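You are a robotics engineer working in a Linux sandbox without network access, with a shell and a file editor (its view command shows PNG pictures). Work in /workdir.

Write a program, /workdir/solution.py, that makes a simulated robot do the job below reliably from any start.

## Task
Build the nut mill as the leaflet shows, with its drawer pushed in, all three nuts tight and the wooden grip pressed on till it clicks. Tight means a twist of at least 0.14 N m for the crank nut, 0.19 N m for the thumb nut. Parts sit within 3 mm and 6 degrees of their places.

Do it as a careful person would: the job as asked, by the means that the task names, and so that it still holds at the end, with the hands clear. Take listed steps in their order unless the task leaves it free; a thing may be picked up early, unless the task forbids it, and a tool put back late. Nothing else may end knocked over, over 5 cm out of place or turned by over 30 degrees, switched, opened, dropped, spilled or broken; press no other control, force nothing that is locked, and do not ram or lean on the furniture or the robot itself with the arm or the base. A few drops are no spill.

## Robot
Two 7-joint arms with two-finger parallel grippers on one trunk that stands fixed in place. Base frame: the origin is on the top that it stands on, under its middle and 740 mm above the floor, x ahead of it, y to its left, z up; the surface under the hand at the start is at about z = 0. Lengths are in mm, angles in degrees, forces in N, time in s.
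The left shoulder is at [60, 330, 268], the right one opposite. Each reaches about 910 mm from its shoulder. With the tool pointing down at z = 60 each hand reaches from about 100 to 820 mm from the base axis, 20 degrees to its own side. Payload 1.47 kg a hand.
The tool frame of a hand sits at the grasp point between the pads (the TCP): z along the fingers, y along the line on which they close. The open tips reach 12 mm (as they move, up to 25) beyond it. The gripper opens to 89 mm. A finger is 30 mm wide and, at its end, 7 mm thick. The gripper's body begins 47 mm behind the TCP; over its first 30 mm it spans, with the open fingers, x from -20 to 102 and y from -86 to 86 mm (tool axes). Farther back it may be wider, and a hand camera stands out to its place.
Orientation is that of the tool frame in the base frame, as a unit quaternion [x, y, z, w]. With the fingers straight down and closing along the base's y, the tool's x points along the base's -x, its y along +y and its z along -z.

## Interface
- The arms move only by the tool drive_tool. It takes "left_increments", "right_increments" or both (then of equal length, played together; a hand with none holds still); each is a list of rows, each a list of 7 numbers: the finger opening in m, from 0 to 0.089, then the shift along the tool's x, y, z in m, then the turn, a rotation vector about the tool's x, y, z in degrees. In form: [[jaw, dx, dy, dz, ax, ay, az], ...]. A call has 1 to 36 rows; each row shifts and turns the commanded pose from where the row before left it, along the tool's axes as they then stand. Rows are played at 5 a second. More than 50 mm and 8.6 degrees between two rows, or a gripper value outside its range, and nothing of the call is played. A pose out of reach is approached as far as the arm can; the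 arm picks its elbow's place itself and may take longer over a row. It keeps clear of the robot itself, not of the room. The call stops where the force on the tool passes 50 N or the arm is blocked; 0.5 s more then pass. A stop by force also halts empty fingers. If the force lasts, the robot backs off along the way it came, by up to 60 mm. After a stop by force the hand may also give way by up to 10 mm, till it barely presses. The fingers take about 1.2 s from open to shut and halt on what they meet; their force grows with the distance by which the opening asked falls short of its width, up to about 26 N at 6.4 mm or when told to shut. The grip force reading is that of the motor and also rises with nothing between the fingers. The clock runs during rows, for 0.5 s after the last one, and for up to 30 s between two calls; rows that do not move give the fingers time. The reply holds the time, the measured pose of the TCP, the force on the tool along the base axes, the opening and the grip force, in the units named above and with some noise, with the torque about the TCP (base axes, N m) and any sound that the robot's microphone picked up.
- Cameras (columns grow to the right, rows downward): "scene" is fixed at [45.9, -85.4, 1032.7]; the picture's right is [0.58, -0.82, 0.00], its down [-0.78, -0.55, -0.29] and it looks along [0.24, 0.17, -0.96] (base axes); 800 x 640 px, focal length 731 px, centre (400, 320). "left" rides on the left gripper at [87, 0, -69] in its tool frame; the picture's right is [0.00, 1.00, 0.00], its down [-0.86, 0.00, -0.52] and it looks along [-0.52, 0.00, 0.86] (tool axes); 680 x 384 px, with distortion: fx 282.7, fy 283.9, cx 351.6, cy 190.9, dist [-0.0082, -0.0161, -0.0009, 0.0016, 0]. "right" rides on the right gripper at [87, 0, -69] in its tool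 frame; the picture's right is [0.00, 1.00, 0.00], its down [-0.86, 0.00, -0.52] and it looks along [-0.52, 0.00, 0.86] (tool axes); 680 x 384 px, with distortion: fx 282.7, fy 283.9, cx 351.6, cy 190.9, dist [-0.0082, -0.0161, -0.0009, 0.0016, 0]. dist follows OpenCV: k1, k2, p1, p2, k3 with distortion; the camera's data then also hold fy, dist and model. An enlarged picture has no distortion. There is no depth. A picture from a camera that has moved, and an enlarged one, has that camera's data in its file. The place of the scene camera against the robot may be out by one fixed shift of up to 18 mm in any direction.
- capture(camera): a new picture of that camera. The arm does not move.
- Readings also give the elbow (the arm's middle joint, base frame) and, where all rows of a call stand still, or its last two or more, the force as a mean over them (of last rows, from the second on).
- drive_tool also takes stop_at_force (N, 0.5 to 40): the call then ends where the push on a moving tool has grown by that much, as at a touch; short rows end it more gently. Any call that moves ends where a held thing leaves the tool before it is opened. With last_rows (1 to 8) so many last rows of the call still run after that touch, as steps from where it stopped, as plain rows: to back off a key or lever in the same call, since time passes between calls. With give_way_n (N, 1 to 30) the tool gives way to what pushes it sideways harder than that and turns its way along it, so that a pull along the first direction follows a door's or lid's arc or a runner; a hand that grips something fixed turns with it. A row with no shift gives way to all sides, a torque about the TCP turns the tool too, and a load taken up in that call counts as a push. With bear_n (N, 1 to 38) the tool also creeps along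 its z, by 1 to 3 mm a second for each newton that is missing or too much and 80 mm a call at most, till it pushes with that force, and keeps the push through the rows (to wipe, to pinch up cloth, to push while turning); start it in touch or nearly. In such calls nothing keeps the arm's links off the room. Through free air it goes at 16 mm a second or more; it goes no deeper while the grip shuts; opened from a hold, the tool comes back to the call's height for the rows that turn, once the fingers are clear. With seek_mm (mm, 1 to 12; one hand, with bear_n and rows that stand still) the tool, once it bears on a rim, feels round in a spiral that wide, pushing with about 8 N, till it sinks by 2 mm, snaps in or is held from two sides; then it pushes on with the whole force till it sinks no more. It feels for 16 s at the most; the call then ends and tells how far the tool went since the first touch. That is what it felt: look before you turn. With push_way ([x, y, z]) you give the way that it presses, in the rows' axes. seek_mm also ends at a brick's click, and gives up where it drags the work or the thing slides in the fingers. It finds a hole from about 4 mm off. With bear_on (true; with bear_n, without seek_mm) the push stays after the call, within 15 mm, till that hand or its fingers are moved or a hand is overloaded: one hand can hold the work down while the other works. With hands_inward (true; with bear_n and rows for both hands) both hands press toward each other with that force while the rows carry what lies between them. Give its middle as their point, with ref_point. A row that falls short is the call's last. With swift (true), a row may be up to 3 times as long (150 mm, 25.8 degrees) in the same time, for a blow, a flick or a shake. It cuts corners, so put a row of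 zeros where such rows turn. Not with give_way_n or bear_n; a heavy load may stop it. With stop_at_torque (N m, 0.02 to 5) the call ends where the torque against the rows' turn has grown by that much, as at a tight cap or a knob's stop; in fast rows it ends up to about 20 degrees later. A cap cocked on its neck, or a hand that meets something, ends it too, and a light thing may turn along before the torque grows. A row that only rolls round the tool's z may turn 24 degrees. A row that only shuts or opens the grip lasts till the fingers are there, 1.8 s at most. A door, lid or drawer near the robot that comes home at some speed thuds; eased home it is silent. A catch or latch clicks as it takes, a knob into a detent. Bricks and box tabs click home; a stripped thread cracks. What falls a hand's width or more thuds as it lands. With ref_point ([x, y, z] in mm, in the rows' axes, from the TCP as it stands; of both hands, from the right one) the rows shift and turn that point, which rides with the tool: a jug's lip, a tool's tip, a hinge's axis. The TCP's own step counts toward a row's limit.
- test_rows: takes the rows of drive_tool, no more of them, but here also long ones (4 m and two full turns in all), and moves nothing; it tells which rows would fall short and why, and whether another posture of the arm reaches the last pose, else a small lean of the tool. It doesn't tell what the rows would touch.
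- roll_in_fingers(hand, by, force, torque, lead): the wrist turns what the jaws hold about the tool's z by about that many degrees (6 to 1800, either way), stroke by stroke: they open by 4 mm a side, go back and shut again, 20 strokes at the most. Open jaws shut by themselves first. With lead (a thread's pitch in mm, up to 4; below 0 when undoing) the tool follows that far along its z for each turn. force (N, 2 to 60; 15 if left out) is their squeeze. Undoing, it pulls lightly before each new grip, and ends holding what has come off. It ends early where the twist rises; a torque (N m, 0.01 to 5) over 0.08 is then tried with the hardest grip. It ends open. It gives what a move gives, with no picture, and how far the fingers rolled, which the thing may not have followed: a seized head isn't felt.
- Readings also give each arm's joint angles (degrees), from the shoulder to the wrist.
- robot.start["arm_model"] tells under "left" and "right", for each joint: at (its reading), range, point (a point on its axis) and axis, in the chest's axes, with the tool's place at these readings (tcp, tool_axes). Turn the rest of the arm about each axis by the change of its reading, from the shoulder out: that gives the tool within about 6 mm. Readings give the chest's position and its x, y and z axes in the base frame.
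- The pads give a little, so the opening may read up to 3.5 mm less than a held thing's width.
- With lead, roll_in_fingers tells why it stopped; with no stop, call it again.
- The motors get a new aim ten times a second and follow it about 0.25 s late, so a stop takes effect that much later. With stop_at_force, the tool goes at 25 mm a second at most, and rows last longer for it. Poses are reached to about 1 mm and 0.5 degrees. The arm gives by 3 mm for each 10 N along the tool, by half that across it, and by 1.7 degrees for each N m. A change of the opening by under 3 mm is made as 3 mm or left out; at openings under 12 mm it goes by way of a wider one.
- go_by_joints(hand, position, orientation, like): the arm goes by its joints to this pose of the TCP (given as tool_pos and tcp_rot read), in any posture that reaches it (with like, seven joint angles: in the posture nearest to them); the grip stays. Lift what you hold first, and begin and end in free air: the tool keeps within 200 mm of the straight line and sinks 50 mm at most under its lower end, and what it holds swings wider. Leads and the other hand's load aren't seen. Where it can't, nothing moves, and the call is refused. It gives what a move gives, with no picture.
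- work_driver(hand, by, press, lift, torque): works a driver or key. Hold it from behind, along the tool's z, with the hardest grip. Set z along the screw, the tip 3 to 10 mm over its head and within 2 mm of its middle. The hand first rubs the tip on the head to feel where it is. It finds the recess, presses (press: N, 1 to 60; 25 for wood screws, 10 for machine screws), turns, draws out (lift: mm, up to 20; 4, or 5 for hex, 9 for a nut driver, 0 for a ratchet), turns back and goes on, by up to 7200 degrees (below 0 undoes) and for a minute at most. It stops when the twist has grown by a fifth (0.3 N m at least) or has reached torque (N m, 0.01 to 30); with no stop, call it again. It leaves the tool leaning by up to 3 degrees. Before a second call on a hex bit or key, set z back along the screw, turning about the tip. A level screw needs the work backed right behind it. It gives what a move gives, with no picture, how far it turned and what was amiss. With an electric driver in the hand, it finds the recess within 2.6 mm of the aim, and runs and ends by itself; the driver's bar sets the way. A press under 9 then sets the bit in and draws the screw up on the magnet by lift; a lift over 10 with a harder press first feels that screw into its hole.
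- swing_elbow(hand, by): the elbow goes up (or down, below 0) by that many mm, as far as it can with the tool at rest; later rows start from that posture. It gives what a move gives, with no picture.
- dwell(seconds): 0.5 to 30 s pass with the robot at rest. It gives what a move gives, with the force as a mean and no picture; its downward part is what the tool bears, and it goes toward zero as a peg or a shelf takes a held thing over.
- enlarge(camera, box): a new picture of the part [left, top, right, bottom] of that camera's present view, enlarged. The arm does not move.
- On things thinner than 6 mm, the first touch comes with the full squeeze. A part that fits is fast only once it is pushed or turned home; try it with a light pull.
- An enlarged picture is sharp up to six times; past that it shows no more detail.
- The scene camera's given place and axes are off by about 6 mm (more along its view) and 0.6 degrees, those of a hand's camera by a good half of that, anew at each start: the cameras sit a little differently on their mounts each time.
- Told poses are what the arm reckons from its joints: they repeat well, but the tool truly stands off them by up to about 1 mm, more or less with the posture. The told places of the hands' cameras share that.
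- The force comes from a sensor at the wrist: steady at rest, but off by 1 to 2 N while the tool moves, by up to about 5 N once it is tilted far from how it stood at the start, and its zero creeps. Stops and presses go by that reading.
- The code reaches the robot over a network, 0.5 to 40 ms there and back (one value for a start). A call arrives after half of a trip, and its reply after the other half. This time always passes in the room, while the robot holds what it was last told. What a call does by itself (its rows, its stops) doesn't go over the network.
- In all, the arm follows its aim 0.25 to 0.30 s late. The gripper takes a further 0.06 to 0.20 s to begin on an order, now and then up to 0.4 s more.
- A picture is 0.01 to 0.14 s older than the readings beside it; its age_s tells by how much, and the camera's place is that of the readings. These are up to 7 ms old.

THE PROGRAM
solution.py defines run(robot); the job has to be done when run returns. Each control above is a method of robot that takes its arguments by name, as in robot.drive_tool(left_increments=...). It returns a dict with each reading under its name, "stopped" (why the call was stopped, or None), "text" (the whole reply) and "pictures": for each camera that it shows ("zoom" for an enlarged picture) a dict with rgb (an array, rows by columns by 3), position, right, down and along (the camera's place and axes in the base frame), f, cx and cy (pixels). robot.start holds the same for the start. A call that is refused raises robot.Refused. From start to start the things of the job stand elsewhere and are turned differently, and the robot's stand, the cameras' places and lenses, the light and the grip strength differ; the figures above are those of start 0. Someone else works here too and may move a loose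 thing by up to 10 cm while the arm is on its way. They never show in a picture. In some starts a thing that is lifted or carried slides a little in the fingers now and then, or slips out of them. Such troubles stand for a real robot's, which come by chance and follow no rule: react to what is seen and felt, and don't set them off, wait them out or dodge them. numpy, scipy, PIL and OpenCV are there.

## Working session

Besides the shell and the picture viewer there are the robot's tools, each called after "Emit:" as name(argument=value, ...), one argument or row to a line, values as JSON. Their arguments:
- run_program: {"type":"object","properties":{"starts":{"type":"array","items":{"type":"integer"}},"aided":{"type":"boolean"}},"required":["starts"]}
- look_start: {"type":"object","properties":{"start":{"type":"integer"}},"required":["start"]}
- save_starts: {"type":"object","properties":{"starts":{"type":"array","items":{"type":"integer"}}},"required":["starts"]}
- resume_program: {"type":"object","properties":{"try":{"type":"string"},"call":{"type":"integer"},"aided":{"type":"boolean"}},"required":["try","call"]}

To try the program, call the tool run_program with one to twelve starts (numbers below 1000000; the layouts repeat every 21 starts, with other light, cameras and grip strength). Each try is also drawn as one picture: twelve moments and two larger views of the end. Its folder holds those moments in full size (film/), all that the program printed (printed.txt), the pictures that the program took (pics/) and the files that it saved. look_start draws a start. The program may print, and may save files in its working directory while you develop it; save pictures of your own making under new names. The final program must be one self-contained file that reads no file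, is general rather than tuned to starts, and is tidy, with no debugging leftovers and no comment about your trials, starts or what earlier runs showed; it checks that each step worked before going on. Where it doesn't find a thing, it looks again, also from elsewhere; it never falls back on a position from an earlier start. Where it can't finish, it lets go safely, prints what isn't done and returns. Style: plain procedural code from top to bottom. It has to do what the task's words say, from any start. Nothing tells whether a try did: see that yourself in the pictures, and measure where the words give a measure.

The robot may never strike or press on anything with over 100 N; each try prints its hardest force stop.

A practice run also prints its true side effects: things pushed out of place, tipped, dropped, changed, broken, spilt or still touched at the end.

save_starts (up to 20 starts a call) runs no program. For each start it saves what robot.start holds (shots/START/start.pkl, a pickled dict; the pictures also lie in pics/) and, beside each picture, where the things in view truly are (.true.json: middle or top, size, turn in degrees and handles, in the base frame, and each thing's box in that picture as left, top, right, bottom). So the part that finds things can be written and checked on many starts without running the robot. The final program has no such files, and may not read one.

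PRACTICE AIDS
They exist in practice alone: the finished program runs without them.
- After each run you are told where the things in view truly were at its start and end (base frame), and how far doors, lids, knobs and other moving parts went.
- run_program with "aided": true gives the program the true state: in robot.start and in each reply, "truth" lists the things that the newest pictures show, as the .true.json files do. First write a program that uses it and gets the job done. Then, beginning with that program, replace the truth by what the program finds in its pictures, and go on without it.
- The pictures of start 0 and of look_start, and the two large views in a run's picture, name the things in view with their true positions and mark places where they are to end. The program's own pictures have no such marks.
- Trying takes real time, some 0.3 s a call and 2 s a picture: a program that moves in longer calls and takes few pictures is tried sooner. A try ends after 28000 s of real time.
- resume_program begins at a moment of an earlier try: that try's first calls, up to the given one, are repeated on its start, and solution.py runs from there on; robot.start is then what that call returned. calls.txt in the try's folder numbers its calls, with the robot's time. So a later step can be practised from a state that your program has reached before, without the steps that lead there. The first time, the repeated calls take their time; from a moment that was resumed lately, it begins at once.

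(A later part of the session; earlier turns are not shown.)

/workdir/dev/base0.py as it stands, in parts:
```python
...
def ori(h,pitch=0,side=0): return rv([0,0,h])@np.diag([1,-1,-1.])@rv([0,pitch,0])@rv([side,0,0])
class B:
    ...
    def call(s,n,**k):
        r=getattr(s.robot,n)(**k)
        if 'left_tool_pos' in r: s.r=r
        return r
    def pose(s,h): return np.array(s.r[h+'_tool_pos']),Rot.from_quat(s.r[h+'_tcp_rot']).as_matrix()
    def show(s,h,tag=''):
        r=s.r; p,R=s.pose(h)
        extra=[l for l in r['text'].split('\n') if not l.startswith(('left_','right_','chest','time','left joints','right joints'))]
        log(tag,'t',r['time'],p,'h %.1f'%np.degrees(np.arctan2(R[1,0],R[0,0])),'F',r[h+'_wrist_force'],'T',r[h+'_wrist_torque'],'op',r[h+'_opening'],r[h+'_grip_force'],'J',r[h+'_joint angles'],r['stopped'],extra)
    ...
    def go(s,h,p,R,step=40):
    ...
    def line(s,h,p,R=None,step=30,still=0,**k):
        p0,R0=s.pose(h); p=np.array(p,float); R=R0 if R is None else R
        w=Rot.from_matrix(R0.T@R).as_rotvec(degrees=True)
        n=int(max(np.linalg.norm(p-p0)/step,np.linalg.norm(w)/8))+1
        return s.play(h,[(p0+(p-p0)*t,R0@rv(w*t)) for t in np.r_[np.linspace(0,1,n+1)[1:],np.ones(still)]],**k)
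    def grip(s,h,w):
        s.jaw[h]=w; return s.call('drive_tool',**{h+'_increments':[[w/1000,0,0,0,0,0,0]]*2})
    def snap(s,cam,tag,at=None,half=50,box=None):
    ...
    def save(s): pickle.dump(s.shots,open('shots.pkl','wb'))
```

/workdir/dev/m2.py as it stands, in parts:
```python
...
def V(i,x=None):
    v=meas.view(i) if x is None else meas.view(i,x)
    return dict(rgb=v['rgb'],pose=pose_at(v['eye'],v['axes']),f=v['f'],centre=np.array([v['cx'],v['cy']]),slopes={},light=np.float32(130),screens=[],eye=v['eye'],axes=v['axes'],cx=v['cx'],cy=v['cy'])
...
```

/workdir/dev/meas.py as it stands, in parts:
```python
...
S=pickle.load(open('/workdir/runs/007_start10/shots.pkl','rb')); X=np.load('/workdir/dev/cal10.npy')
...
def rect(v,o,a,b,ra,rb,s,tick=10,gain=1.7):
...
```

View /workdir/dev/m.png

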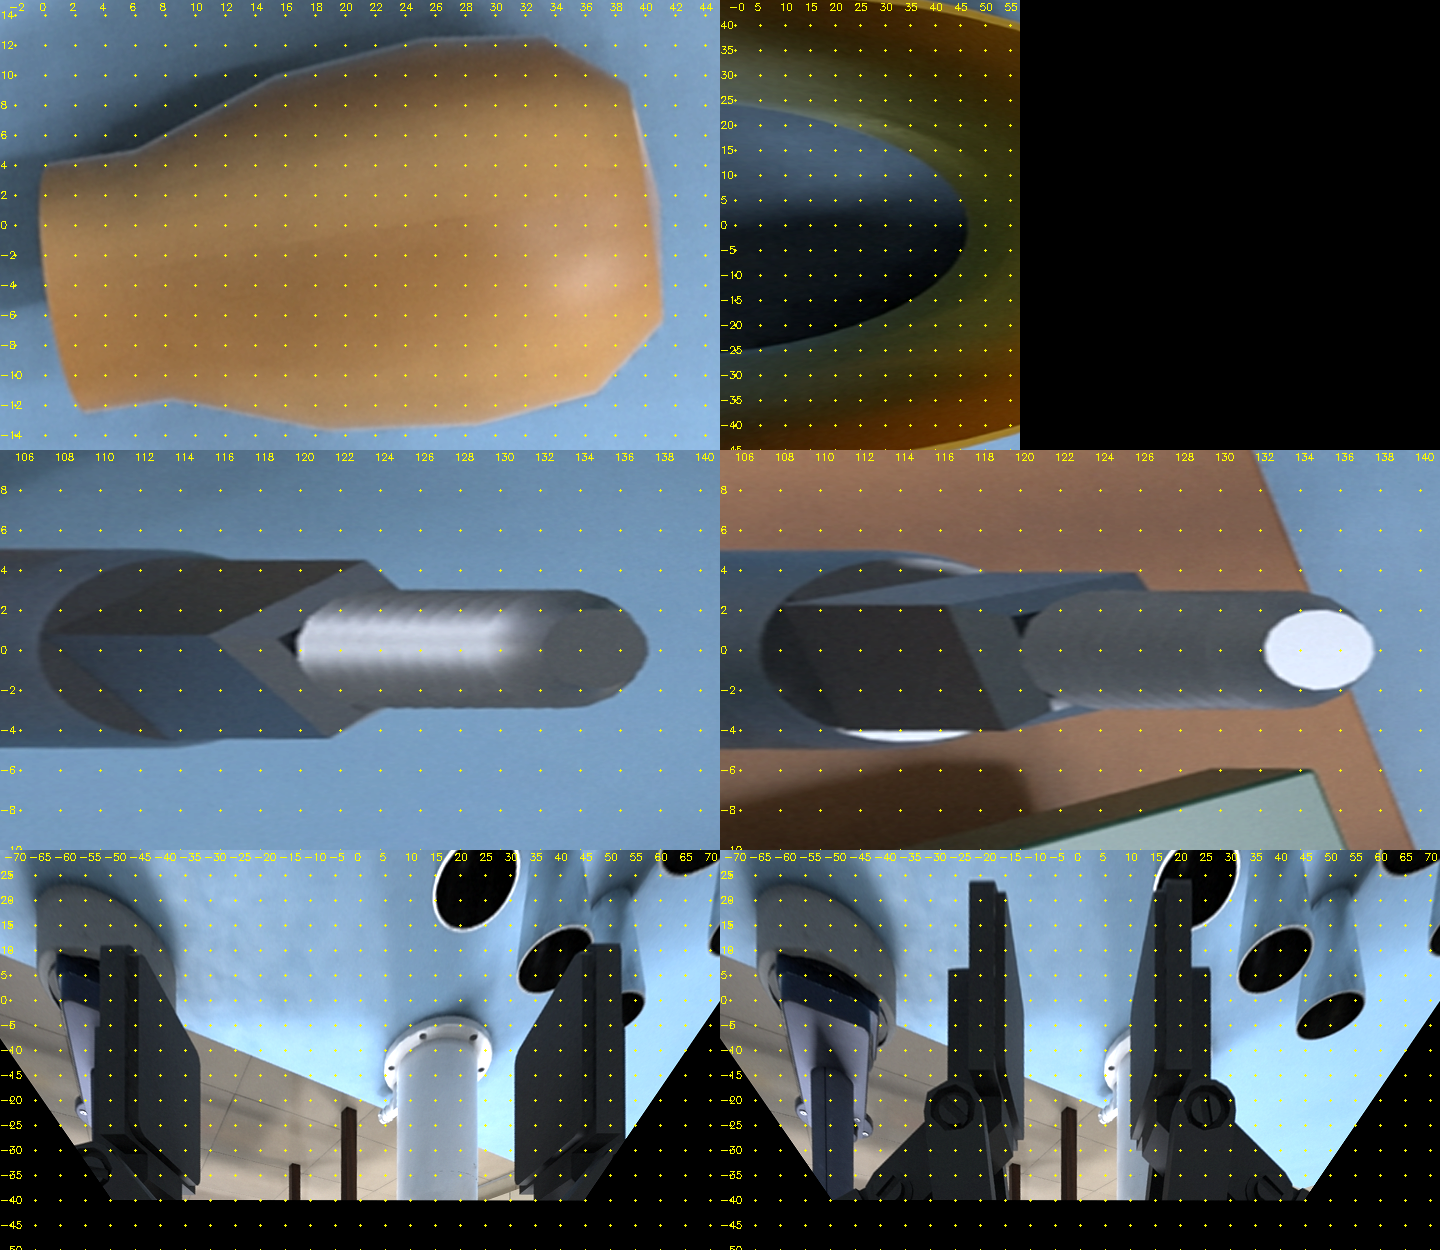

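```bash
cd /workdir; cat > solution.py <<'E'
import sys; sys.path.insert(0,'/workdir/dev')
from base0 import *
def run(robot):
    b=B(robot); L='left'
    AZ=lambda c:np.degrees(np.arctan2(c[1]-330,c[0]-60))
    p,R=b.pose(L); b.line(L,[p[0],p[1],330])
    b.go('right',[330,-300,300],ori(-120)); b.go('right',[300,-250,300],ori(-90,-59)); b.show('right')
    for h,w in ((0,89),(90,89),(90,30),(90,60),(-90,85)):
        b.go(L,[300,100,230],ori(h)); b.grip(L,w); b.show(L); b.snap('right','hand',[300,100,330],150); b.shots[-1]['other']=b.pose(L)
    b.save()
    b.go('right',[300,-380,330],ori(-120))
    # small steps
    for i in range(6):
        b.call('drive_tool',left_increments=[[0.085,0.0003,0,0,0,0,0]]+[[0.085,0,0,0,0,0,0]]*2); b.show(L,'step .3')
    for i in range(4):
        b.line(L,[300,100,230],ori(-90),still=2); b.show(L,'servo')
    b.go(L,[450.2,246.2,260],ori(-82.25-90+15)); b.grip(L,80)
    b.line(L,[450.2,246.2,160],still=2); b.show(L); b.snap(L,'a')
    b.line(L,[450.2,246.2,80],step=4,stop_at_force=3); b.show(L,'down'); b.snap(L,'a'); b.snap('scene','a',[450,246,130],130)
    b.save()
E
```

```text
(no output)
```

Emit:
run_program(
  starts=[10],
)

```text
start 10: the program ran to its end; ended at 60 s after 37 calls; force stops 0; side effects: mill body is still touched; picture: runs/008_start10/film.png
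truly, at the start (base frame, mm): mill body middle [451.0, 245.0, 73.0], turned -82.0 degrees; meal drawer middle [136.0, 474.0, 19.0], turned 9.0 degrees; burr ring middle [453.0, 432.0, 12.0], turned 79.0 degrees; cone shaft middle [428.0, 26.0, 73.0], turned -102.0 degrees; brass hopper middle [326.0, 568.0, 26.0], turned 12.0 degrees; bridge bar middle [384.0, 36.0, 23.0], turned -102.0 degrees; nylon bush middle [166.0, 93.0, 5.0], turned 10.0 degrees; knurled collar middle [261.0, 258.0, 8.0], turned 97.0 degrees; crank arm middle [216.0, 25.0, 16.0], turned 142.0 degrees; long spacer middle [345.0, 222.0, 30.0], turned 20.0 degrees; long spacer middle [314.0, 343.0, 30.0], turned -157.0 degrees; wooden grip middle [224.0, 115.0, 12.0], turned 100.0 degrees; crank nut middle [270.0, 165.0, 9.0], turned 154.0 degrees; thumb nut middle [145.0, 174.0, 9.0], turned 145.0 degrees; thumb nut middle [238.0, 358.0, 9.0], turned 164.0 degrees; parts board middle [387.0, 35.0, 9.0], turned -102.0 degrees
truly, at the end (base frame, mm): mill body middle [451.0, 245.0, 73.0], turned -82.0 degrees; meal drawer middle [136.0, 474.0, 19.0], turned 9.0 degrees; burr ring middle [453.0, 432.0, 12.0], turned 79.0 degrees; cone shaft middle [428.0, 26.0, 73.0], turned -102.0 degrees; brass hopper middle [326.0, 568.0, 26.0], turned 12.0 degrees; bridge bar middle [384.0, 36.0, 23.0], turned -102.0 degrees; nylon bush middle [166.0, 93.0, 5.0], turned 10.0 degrees; knurled collar middle [261.0, 258.0, 8.0], turned 97.0 degrees; crank arm middle [216.0, 25.0, 16.0], turned 142.0 degrees; long spacer middle [345.0, 222.0, 30.0], turned 20.0 degrees; long spacer middle [314.0, 343.0, 30.0], turned -157.0 degrees; wooden grip middle [224.0, 115.0, 12.0], turned 100.0 degrees; crank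 nut middle [270.0, 165.0, 9.0], turned 154.0 degrees; thumb nut middle [145.0, 174.0, 9.0], turned 145.0 degrees; thumb nut middle [238.0, 358.0, 9.0], turned 164.0 degrees; leaflet middle [645.0, 264.0, 135.0], turned -89.0 degrees
```

```bash
cd /workdir; cat runs/008*/log.txt | cut -c1-220; python3 - <<'E'
import sys; sys.path.insert(0,'dev')
from m2 import *
import pickle
meas.S[:]=pickle.load(open('runs/008_start10/shots.pkl','rb'))
out=[]
for i in range(4):
    v=V(i,np.zeros(6)); p,R=meas.S[i]['other']
    a=R[:,0] if i==0 else R[:,1]
    out.append(rect(v,p,a,-R[:,2],(-120,120),(-30,280),2,20,2.2))
b=[cv2.resize(np.clip(meas.S[i]['pic']['rgb'][:,:,::-1]*1.7,0,255).astype('u1'),(640,420)) for i in (4,6,7)]
cv2.imwrite('dev/m.png',np.vstack([np.hstack(out),np.hstack(b)]))
E
```

```text
 t 12.8 [ 300.1 -250.   300.5] h -91.0 F [0.3, 0.0, 0.2] T [-0.06, -0.01, 0.0] op 89.0 0.1 J [-20.8, -38.1, -8.2, 151.7, 46.2, 97.0, 57.2] None []
 t 19.4 [299.5 100.5 230.9] h 0.1 F [0.2, 0.2, 0.2] T [-0.02, 0.02, 0.0] op 89.0 0.1 J [23.3, -28.7, 18.0, 142.1, 9.4, 65.7, 35.4] None []
 t 23.8 [299.8  99.6 230. ] h 89.8 F [0.3, 0.0, 0.2] T [0.0, 0.03, 0.01] op 89.0 0.0 J [4.6, -33.1, 33.9, 141.6, 19.3, 68.0, 116.3] None []
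 t 26.9 [300.   99.9 229.9] h 89.8 F [-0.3, 0.3, -0.1] T [-0.05, -0.04, 0.0] op 30.4 0.0 J [4.6, -33.1, 33.9, 141.6, 19.2, 67.9, 116.3] None []
 t 29.9 [300.1  99.8 229.9] h 89.8 F [-0.1, -0.1, 0.0] T [0.01, -0.02, 0.0] op 60.5 0.1 J [4.3, -32.7, 34.4, 141.2, 18.7, 68.3, 116.8] None []
 t 37.1 [300.   99.8 229.2] h -89.7 F [0.0, 0.1, 0.3] T [-0.01, 0.0, 0.0] op 85.1 0.1 J [39.5, -27.0, 3.7, 142.3, 2.1, 64.7, -47.8] None []
step .3 t 41.1 [300.1  99.9 229.2] h -89.7 F [-0.1, 0.4, 0.4] T [-0.06, -0.02, 0.01] op 85.1 0.0 J [39.5, -27.0, 3.7, 142.3, 2.0, 64.7, -47.8] None []
step .3 t 42.2 [300.1  99.9 229.2] h -89.7 F [0.0, 0.1, 0.2] T [-0.01, -0.01, 0.01] op 85.1 0.0 J [39.5, -27.0, 3.7, 142.3, 2.0, 64.7, -47.8] None []
step .3 t 43.4 [300.2  98.9 230.1] h -89.7 F [0.1, 0.5, 0.5] T [-0.07, 0.01, 0.01] op 85.8 0.1 J [39.5, -26.9, 3.8, 142.1, 2.1, 64.8, -47.7] None []
step .3 t 44.6 [300.2  99.  230. ] h -89.7 F [0.3, 0.4, 0.4] T [-0.06, 0.04, 0.01] op 85.8 0.1 J [39.5, -26.9, 3.8, 142.1, 2.1, 64.8, -47.7] None []
step .3 t 45.7 [300.2  99.  230. ] h -89.7 F [0.0, 0.3, 0.0] T [-0.05, 0.0, 0.01] op 85.8 0.0 J [39.5, -26.9, 3.8, 142.1, 2.1, 64.8, -47.7] None []
step .3 t 46.9 [300.2  99.  230. ] h -89.7 F [0.0, 0.4, 0.3] T [-0.06, 0.0, 0.01] op 85.8 0.0 J [39.5, -26.9, 3.8, 142.1, 2.1, 64.8, -47.7] None []
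servo t 48.1 [300.2  99.  230. ] h -89.7 F [0.2, 0.2, 0.2] T [-0.04, 0.03, 0.0] op 85.8 0.0 J [39.5, -26.9, 3.8, 142.1, 2.1, 64.8, -47.7] None []
servo t 49.2 [299.8 100.2 230. ] h -90.2 F [0.2, 0.3, 0.0] T [-0.04, 0.03, 0.0] op 85.1 0.0 J [39.6, -27.6, 3.6, 142.8, 2.0, 64.3, -48.3] None []
servo t 50.4 [299.9 100.  229.9] h -90.2 F [0.1, 0.5, 0.1] T [-0.06, 0.02, 0.0] op 85.1 0.1 J [39.5, -27.1, 4.0, 142.3, 1.6, 64.8, -47.8] None []
servo t 51.6 [299.9 100.1 229.9] h -90.2 F [0.0, 0.2, 0.4] T [-0.02, 0.0, 0.01] op 85.1 0.2 J [39.5, -27.1, 3.6, 142.3, 2.0, 64.8, -48.3] None []
 t 57.5 [451.1 246.4 159.2] h -157.0 F [0.2, 0.1, 0.4] T [-0.02, 0.01, 0.0] op 80.3 0.1 J [38.8, -8.8, -26.3, 137.5, -4.9, 50.8, -141.1] None []
down t 60.4 [450.6 246.2 121.2] h -156.9 F [-0.2, -0.3, 1.0] T [0.02, 0.0, 0.03] op 80.3 0.0 J [38.7, -4.2, -26.6, 140.3, -2.7, 43.8, -142.8] stopped in row 12 (left hand): the force on the tool changed by as much as was
```

View /workdir/dev/m.png

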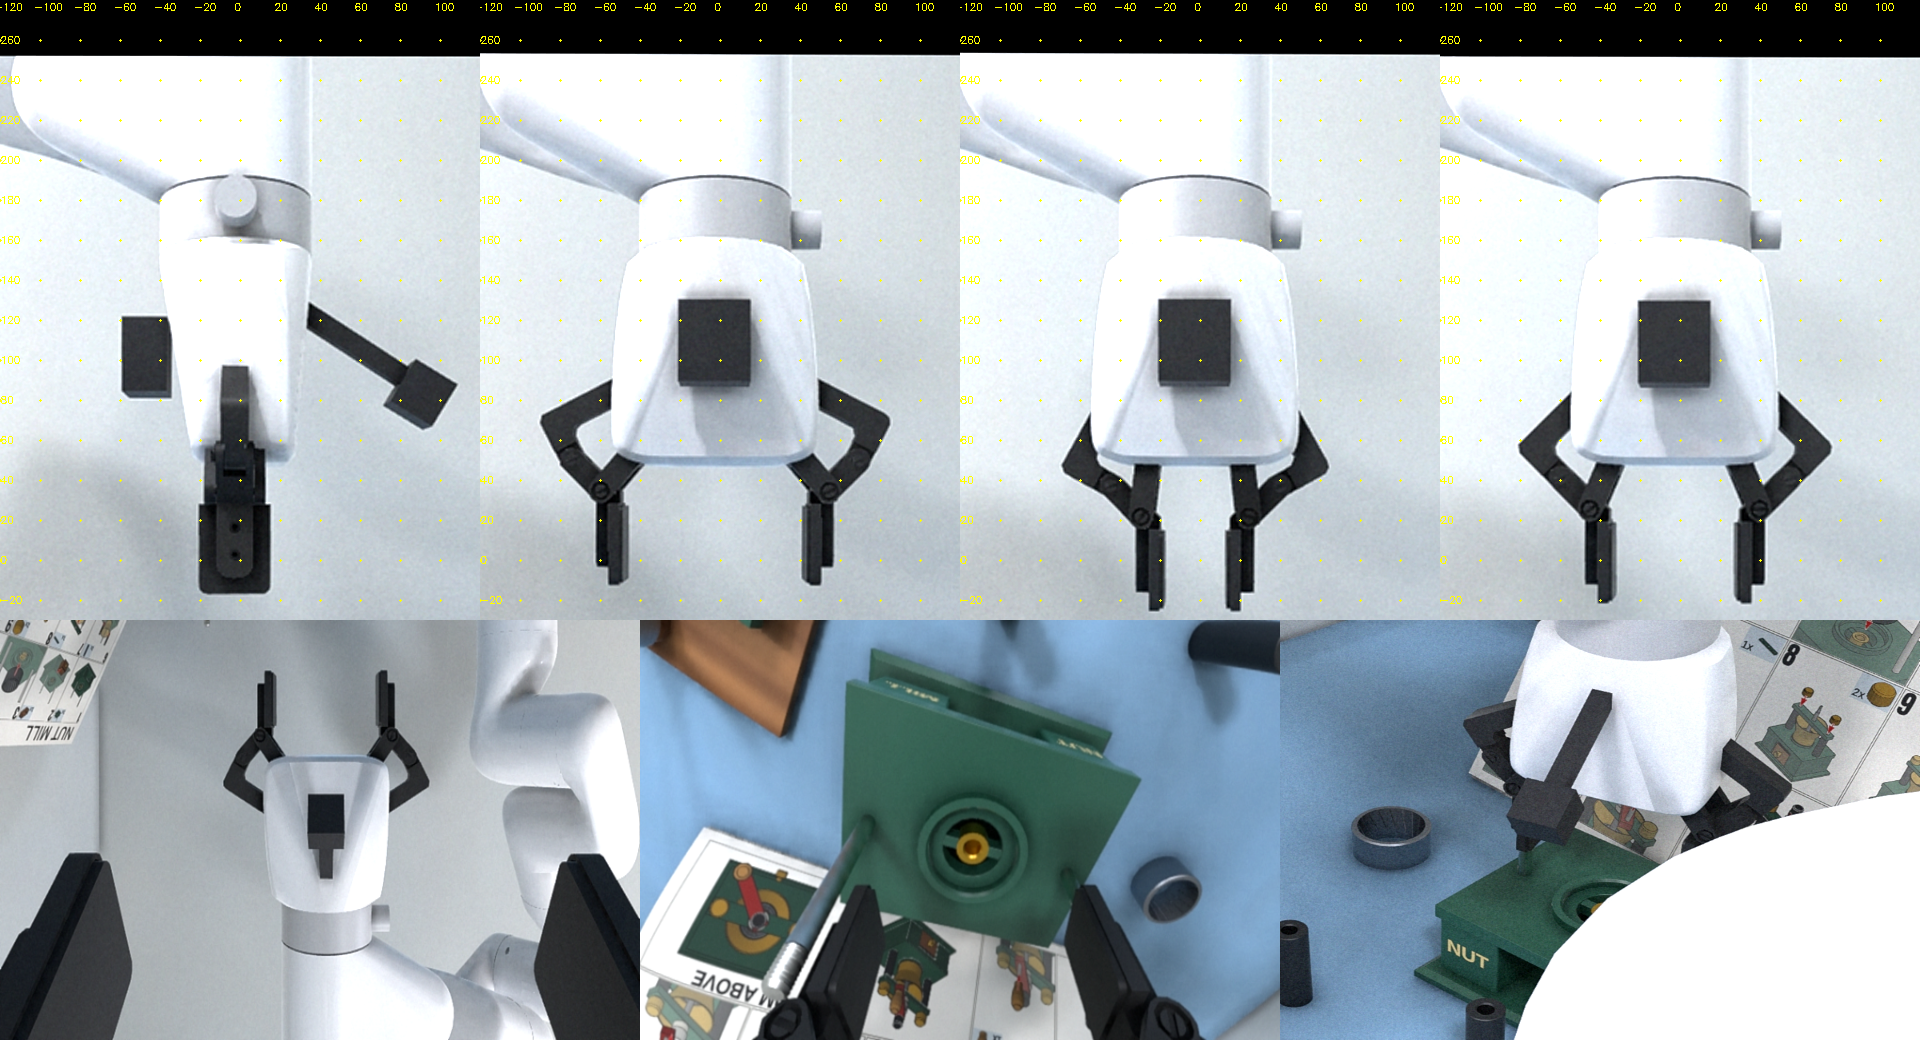

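```bash
cd /workdir && ls -la . src dev runs && cat solution.py | head -80
```

```text
.:
total 40
drwxr-xr-x  8 agent agent 4096 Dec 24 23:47 .
drwxr-xr-x 22 root  root  4096 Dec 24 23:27 ..
drwxr-xr-x  3 agent agent 4096 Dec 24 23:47 dev
drwxr-xr-x  2 agent agent 4096 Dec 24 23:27 pics
drwxr-xr-x  9 agent agent 4096 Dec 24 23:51 runs
drwxr-xr-x 22 agent agent 4096 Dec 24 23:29 shots
-rw-r--r--  1 agent agent 1077 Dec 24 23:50 solution.py
drwxr-xr-x  2 agent agent 4096 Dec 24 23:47 src
drwxr-xr-x  3 agent agent 4096 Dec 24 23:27 start0

dev:
total 21176
drwxr-xr-x 3 agent agent    4096 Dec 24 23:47 .
drwxr-xr-x 8 agent agent    4096 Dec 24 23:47 ..
drwxr-xr-x 2 agent agent    4096 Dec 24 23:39 __pycache__
-rw-r--r-- 1 agent agent    2249 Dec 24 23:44 ba.py
-rw-r--r-- 1 agent agent    4217 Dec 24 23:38 base0.py
-rw-r--r-- 1 agent agent     184 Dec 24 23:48 cal10.npy
-rw-r--r-- 1 agent agent 3011093 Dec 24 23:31 l0.png
-rw-r--r-- 1 agent agent 3114636 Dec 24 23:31 l1.png
-rw-r--r-- 1 agent agent 2157302 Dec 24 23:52 m.png
-rw-r--r-- 1 agent agent    1707 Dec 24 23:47 m2.py
-rw-r--r-- 1 agent agent    1502 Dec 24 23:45 meas.py
-rw-r--r-- 1 agent agent     766 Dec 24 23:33 mont.py
-rw-r--r-- 1 agent agent     963 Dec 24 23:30 ov.py
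-rw-r--r-- 1 agent agent 2681793 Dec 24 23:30 ov0.png
-rw-r--r-- 1 agent agent 2684512 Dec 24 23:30 ov1.png
-rw-r--r-- 1 agent agent 2686898 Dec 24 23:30 ov2.png
-rw-r--r-- 1 agent agent 2388041 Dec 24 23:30 ov3.png
-rw-r--r-- 1 agent agent 2899683 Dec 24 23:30 ov4.png

runs:
total 36
drwxr-xr-x 9 agent agent 4096 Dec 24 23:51 .
drwxr-xr-x 8 agent agent 4096 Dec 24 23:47 ..
drwxr-xr-x 3 agent agent 4096 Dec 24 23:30 002_start1
drwxr-xr-x 4 agent agent 4096 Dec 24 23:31 003_start5
drwxr-xr-x 4 agent agent 4096 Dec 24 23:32 004_start10
drwxr-xr-x 4 agent agent 4096 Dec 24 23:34 005_start10
drwxr-xr-x 4 agent agent 4096 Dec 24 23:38 006_start10
drwxr-xr-x 4 agent agent 4096 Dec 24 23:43 007_start10
drwxr-xr-x 4 agent agent 4096 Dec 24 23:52 008_start10

src:
total 32
drwxr-xr-x 2 agent agent 4096 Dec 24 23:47 .
drwxr-xr-x 8 agent agent 4096 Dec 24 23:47 ..
-rw-r--r-- 1 agent agent  105 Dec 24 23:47 00_head.py
-rw-r--r-- 1 agent agent 1652 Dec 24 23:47 10_geometry.py
-rw-r--r-- 1 agent agent 4139 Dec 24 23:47 20_shapes.py
-rw-r--r-- 1 agent agent 6974 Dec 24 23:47 30_fitting.py
import sys; sys.path.insert(0,'/workdir/dev')
from base0 import *
def run(robot):
    b=B(robot); L='left'
    AZ=lambda c:np.degrees(np.arctan2(c[1]-330,c[0]-60))
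    p,R=b.pose(L); b.line(L,[p[0],p[1],330])
    b.go('right',[330,-300,300],ori(-120)); b.go('right',[300,-250,300],ori(-90,-59)); b.show('right')
    for h,w in ((0,89),(90,89),(90,30),(90,60),(-90,85)):
        b.go(L,[300,100,230],ori(h)); b.grip(L,w); b.show(L); b.snap('right','hand',[300,100,330],150); b.shots[-1]['other']=b.pose(L)
    b.save()
    b.go('right',[300,-380,330],ori(-120))
    # small steps
    for i in range(6):
        b.call('drive_tool',left_increments=[[0.085,0.0003,0,0,0,0,0]]+[[0.085,0,0,0,0,0,0]]*2); b.show(L,'step .3')
    for i in range(4):
        b.line(L,[300,100,230],ori(-90),still=2); b.show(L,'servo')
    b.go(L,[450.2,246.2,260],ori(-82.25-90+15)); b.grip(L,80)
    b.line(L,[450.2,246.2,160],still=2); b.show(L); b.snap(L,'a')
    b.line(L,[450.2,246.2,80],step=4,stop_at_force=3); b.show(L,'down'); b.snap(L,'a'); b.snap('scene','a',[450,246,130],130)
    b.save()
```

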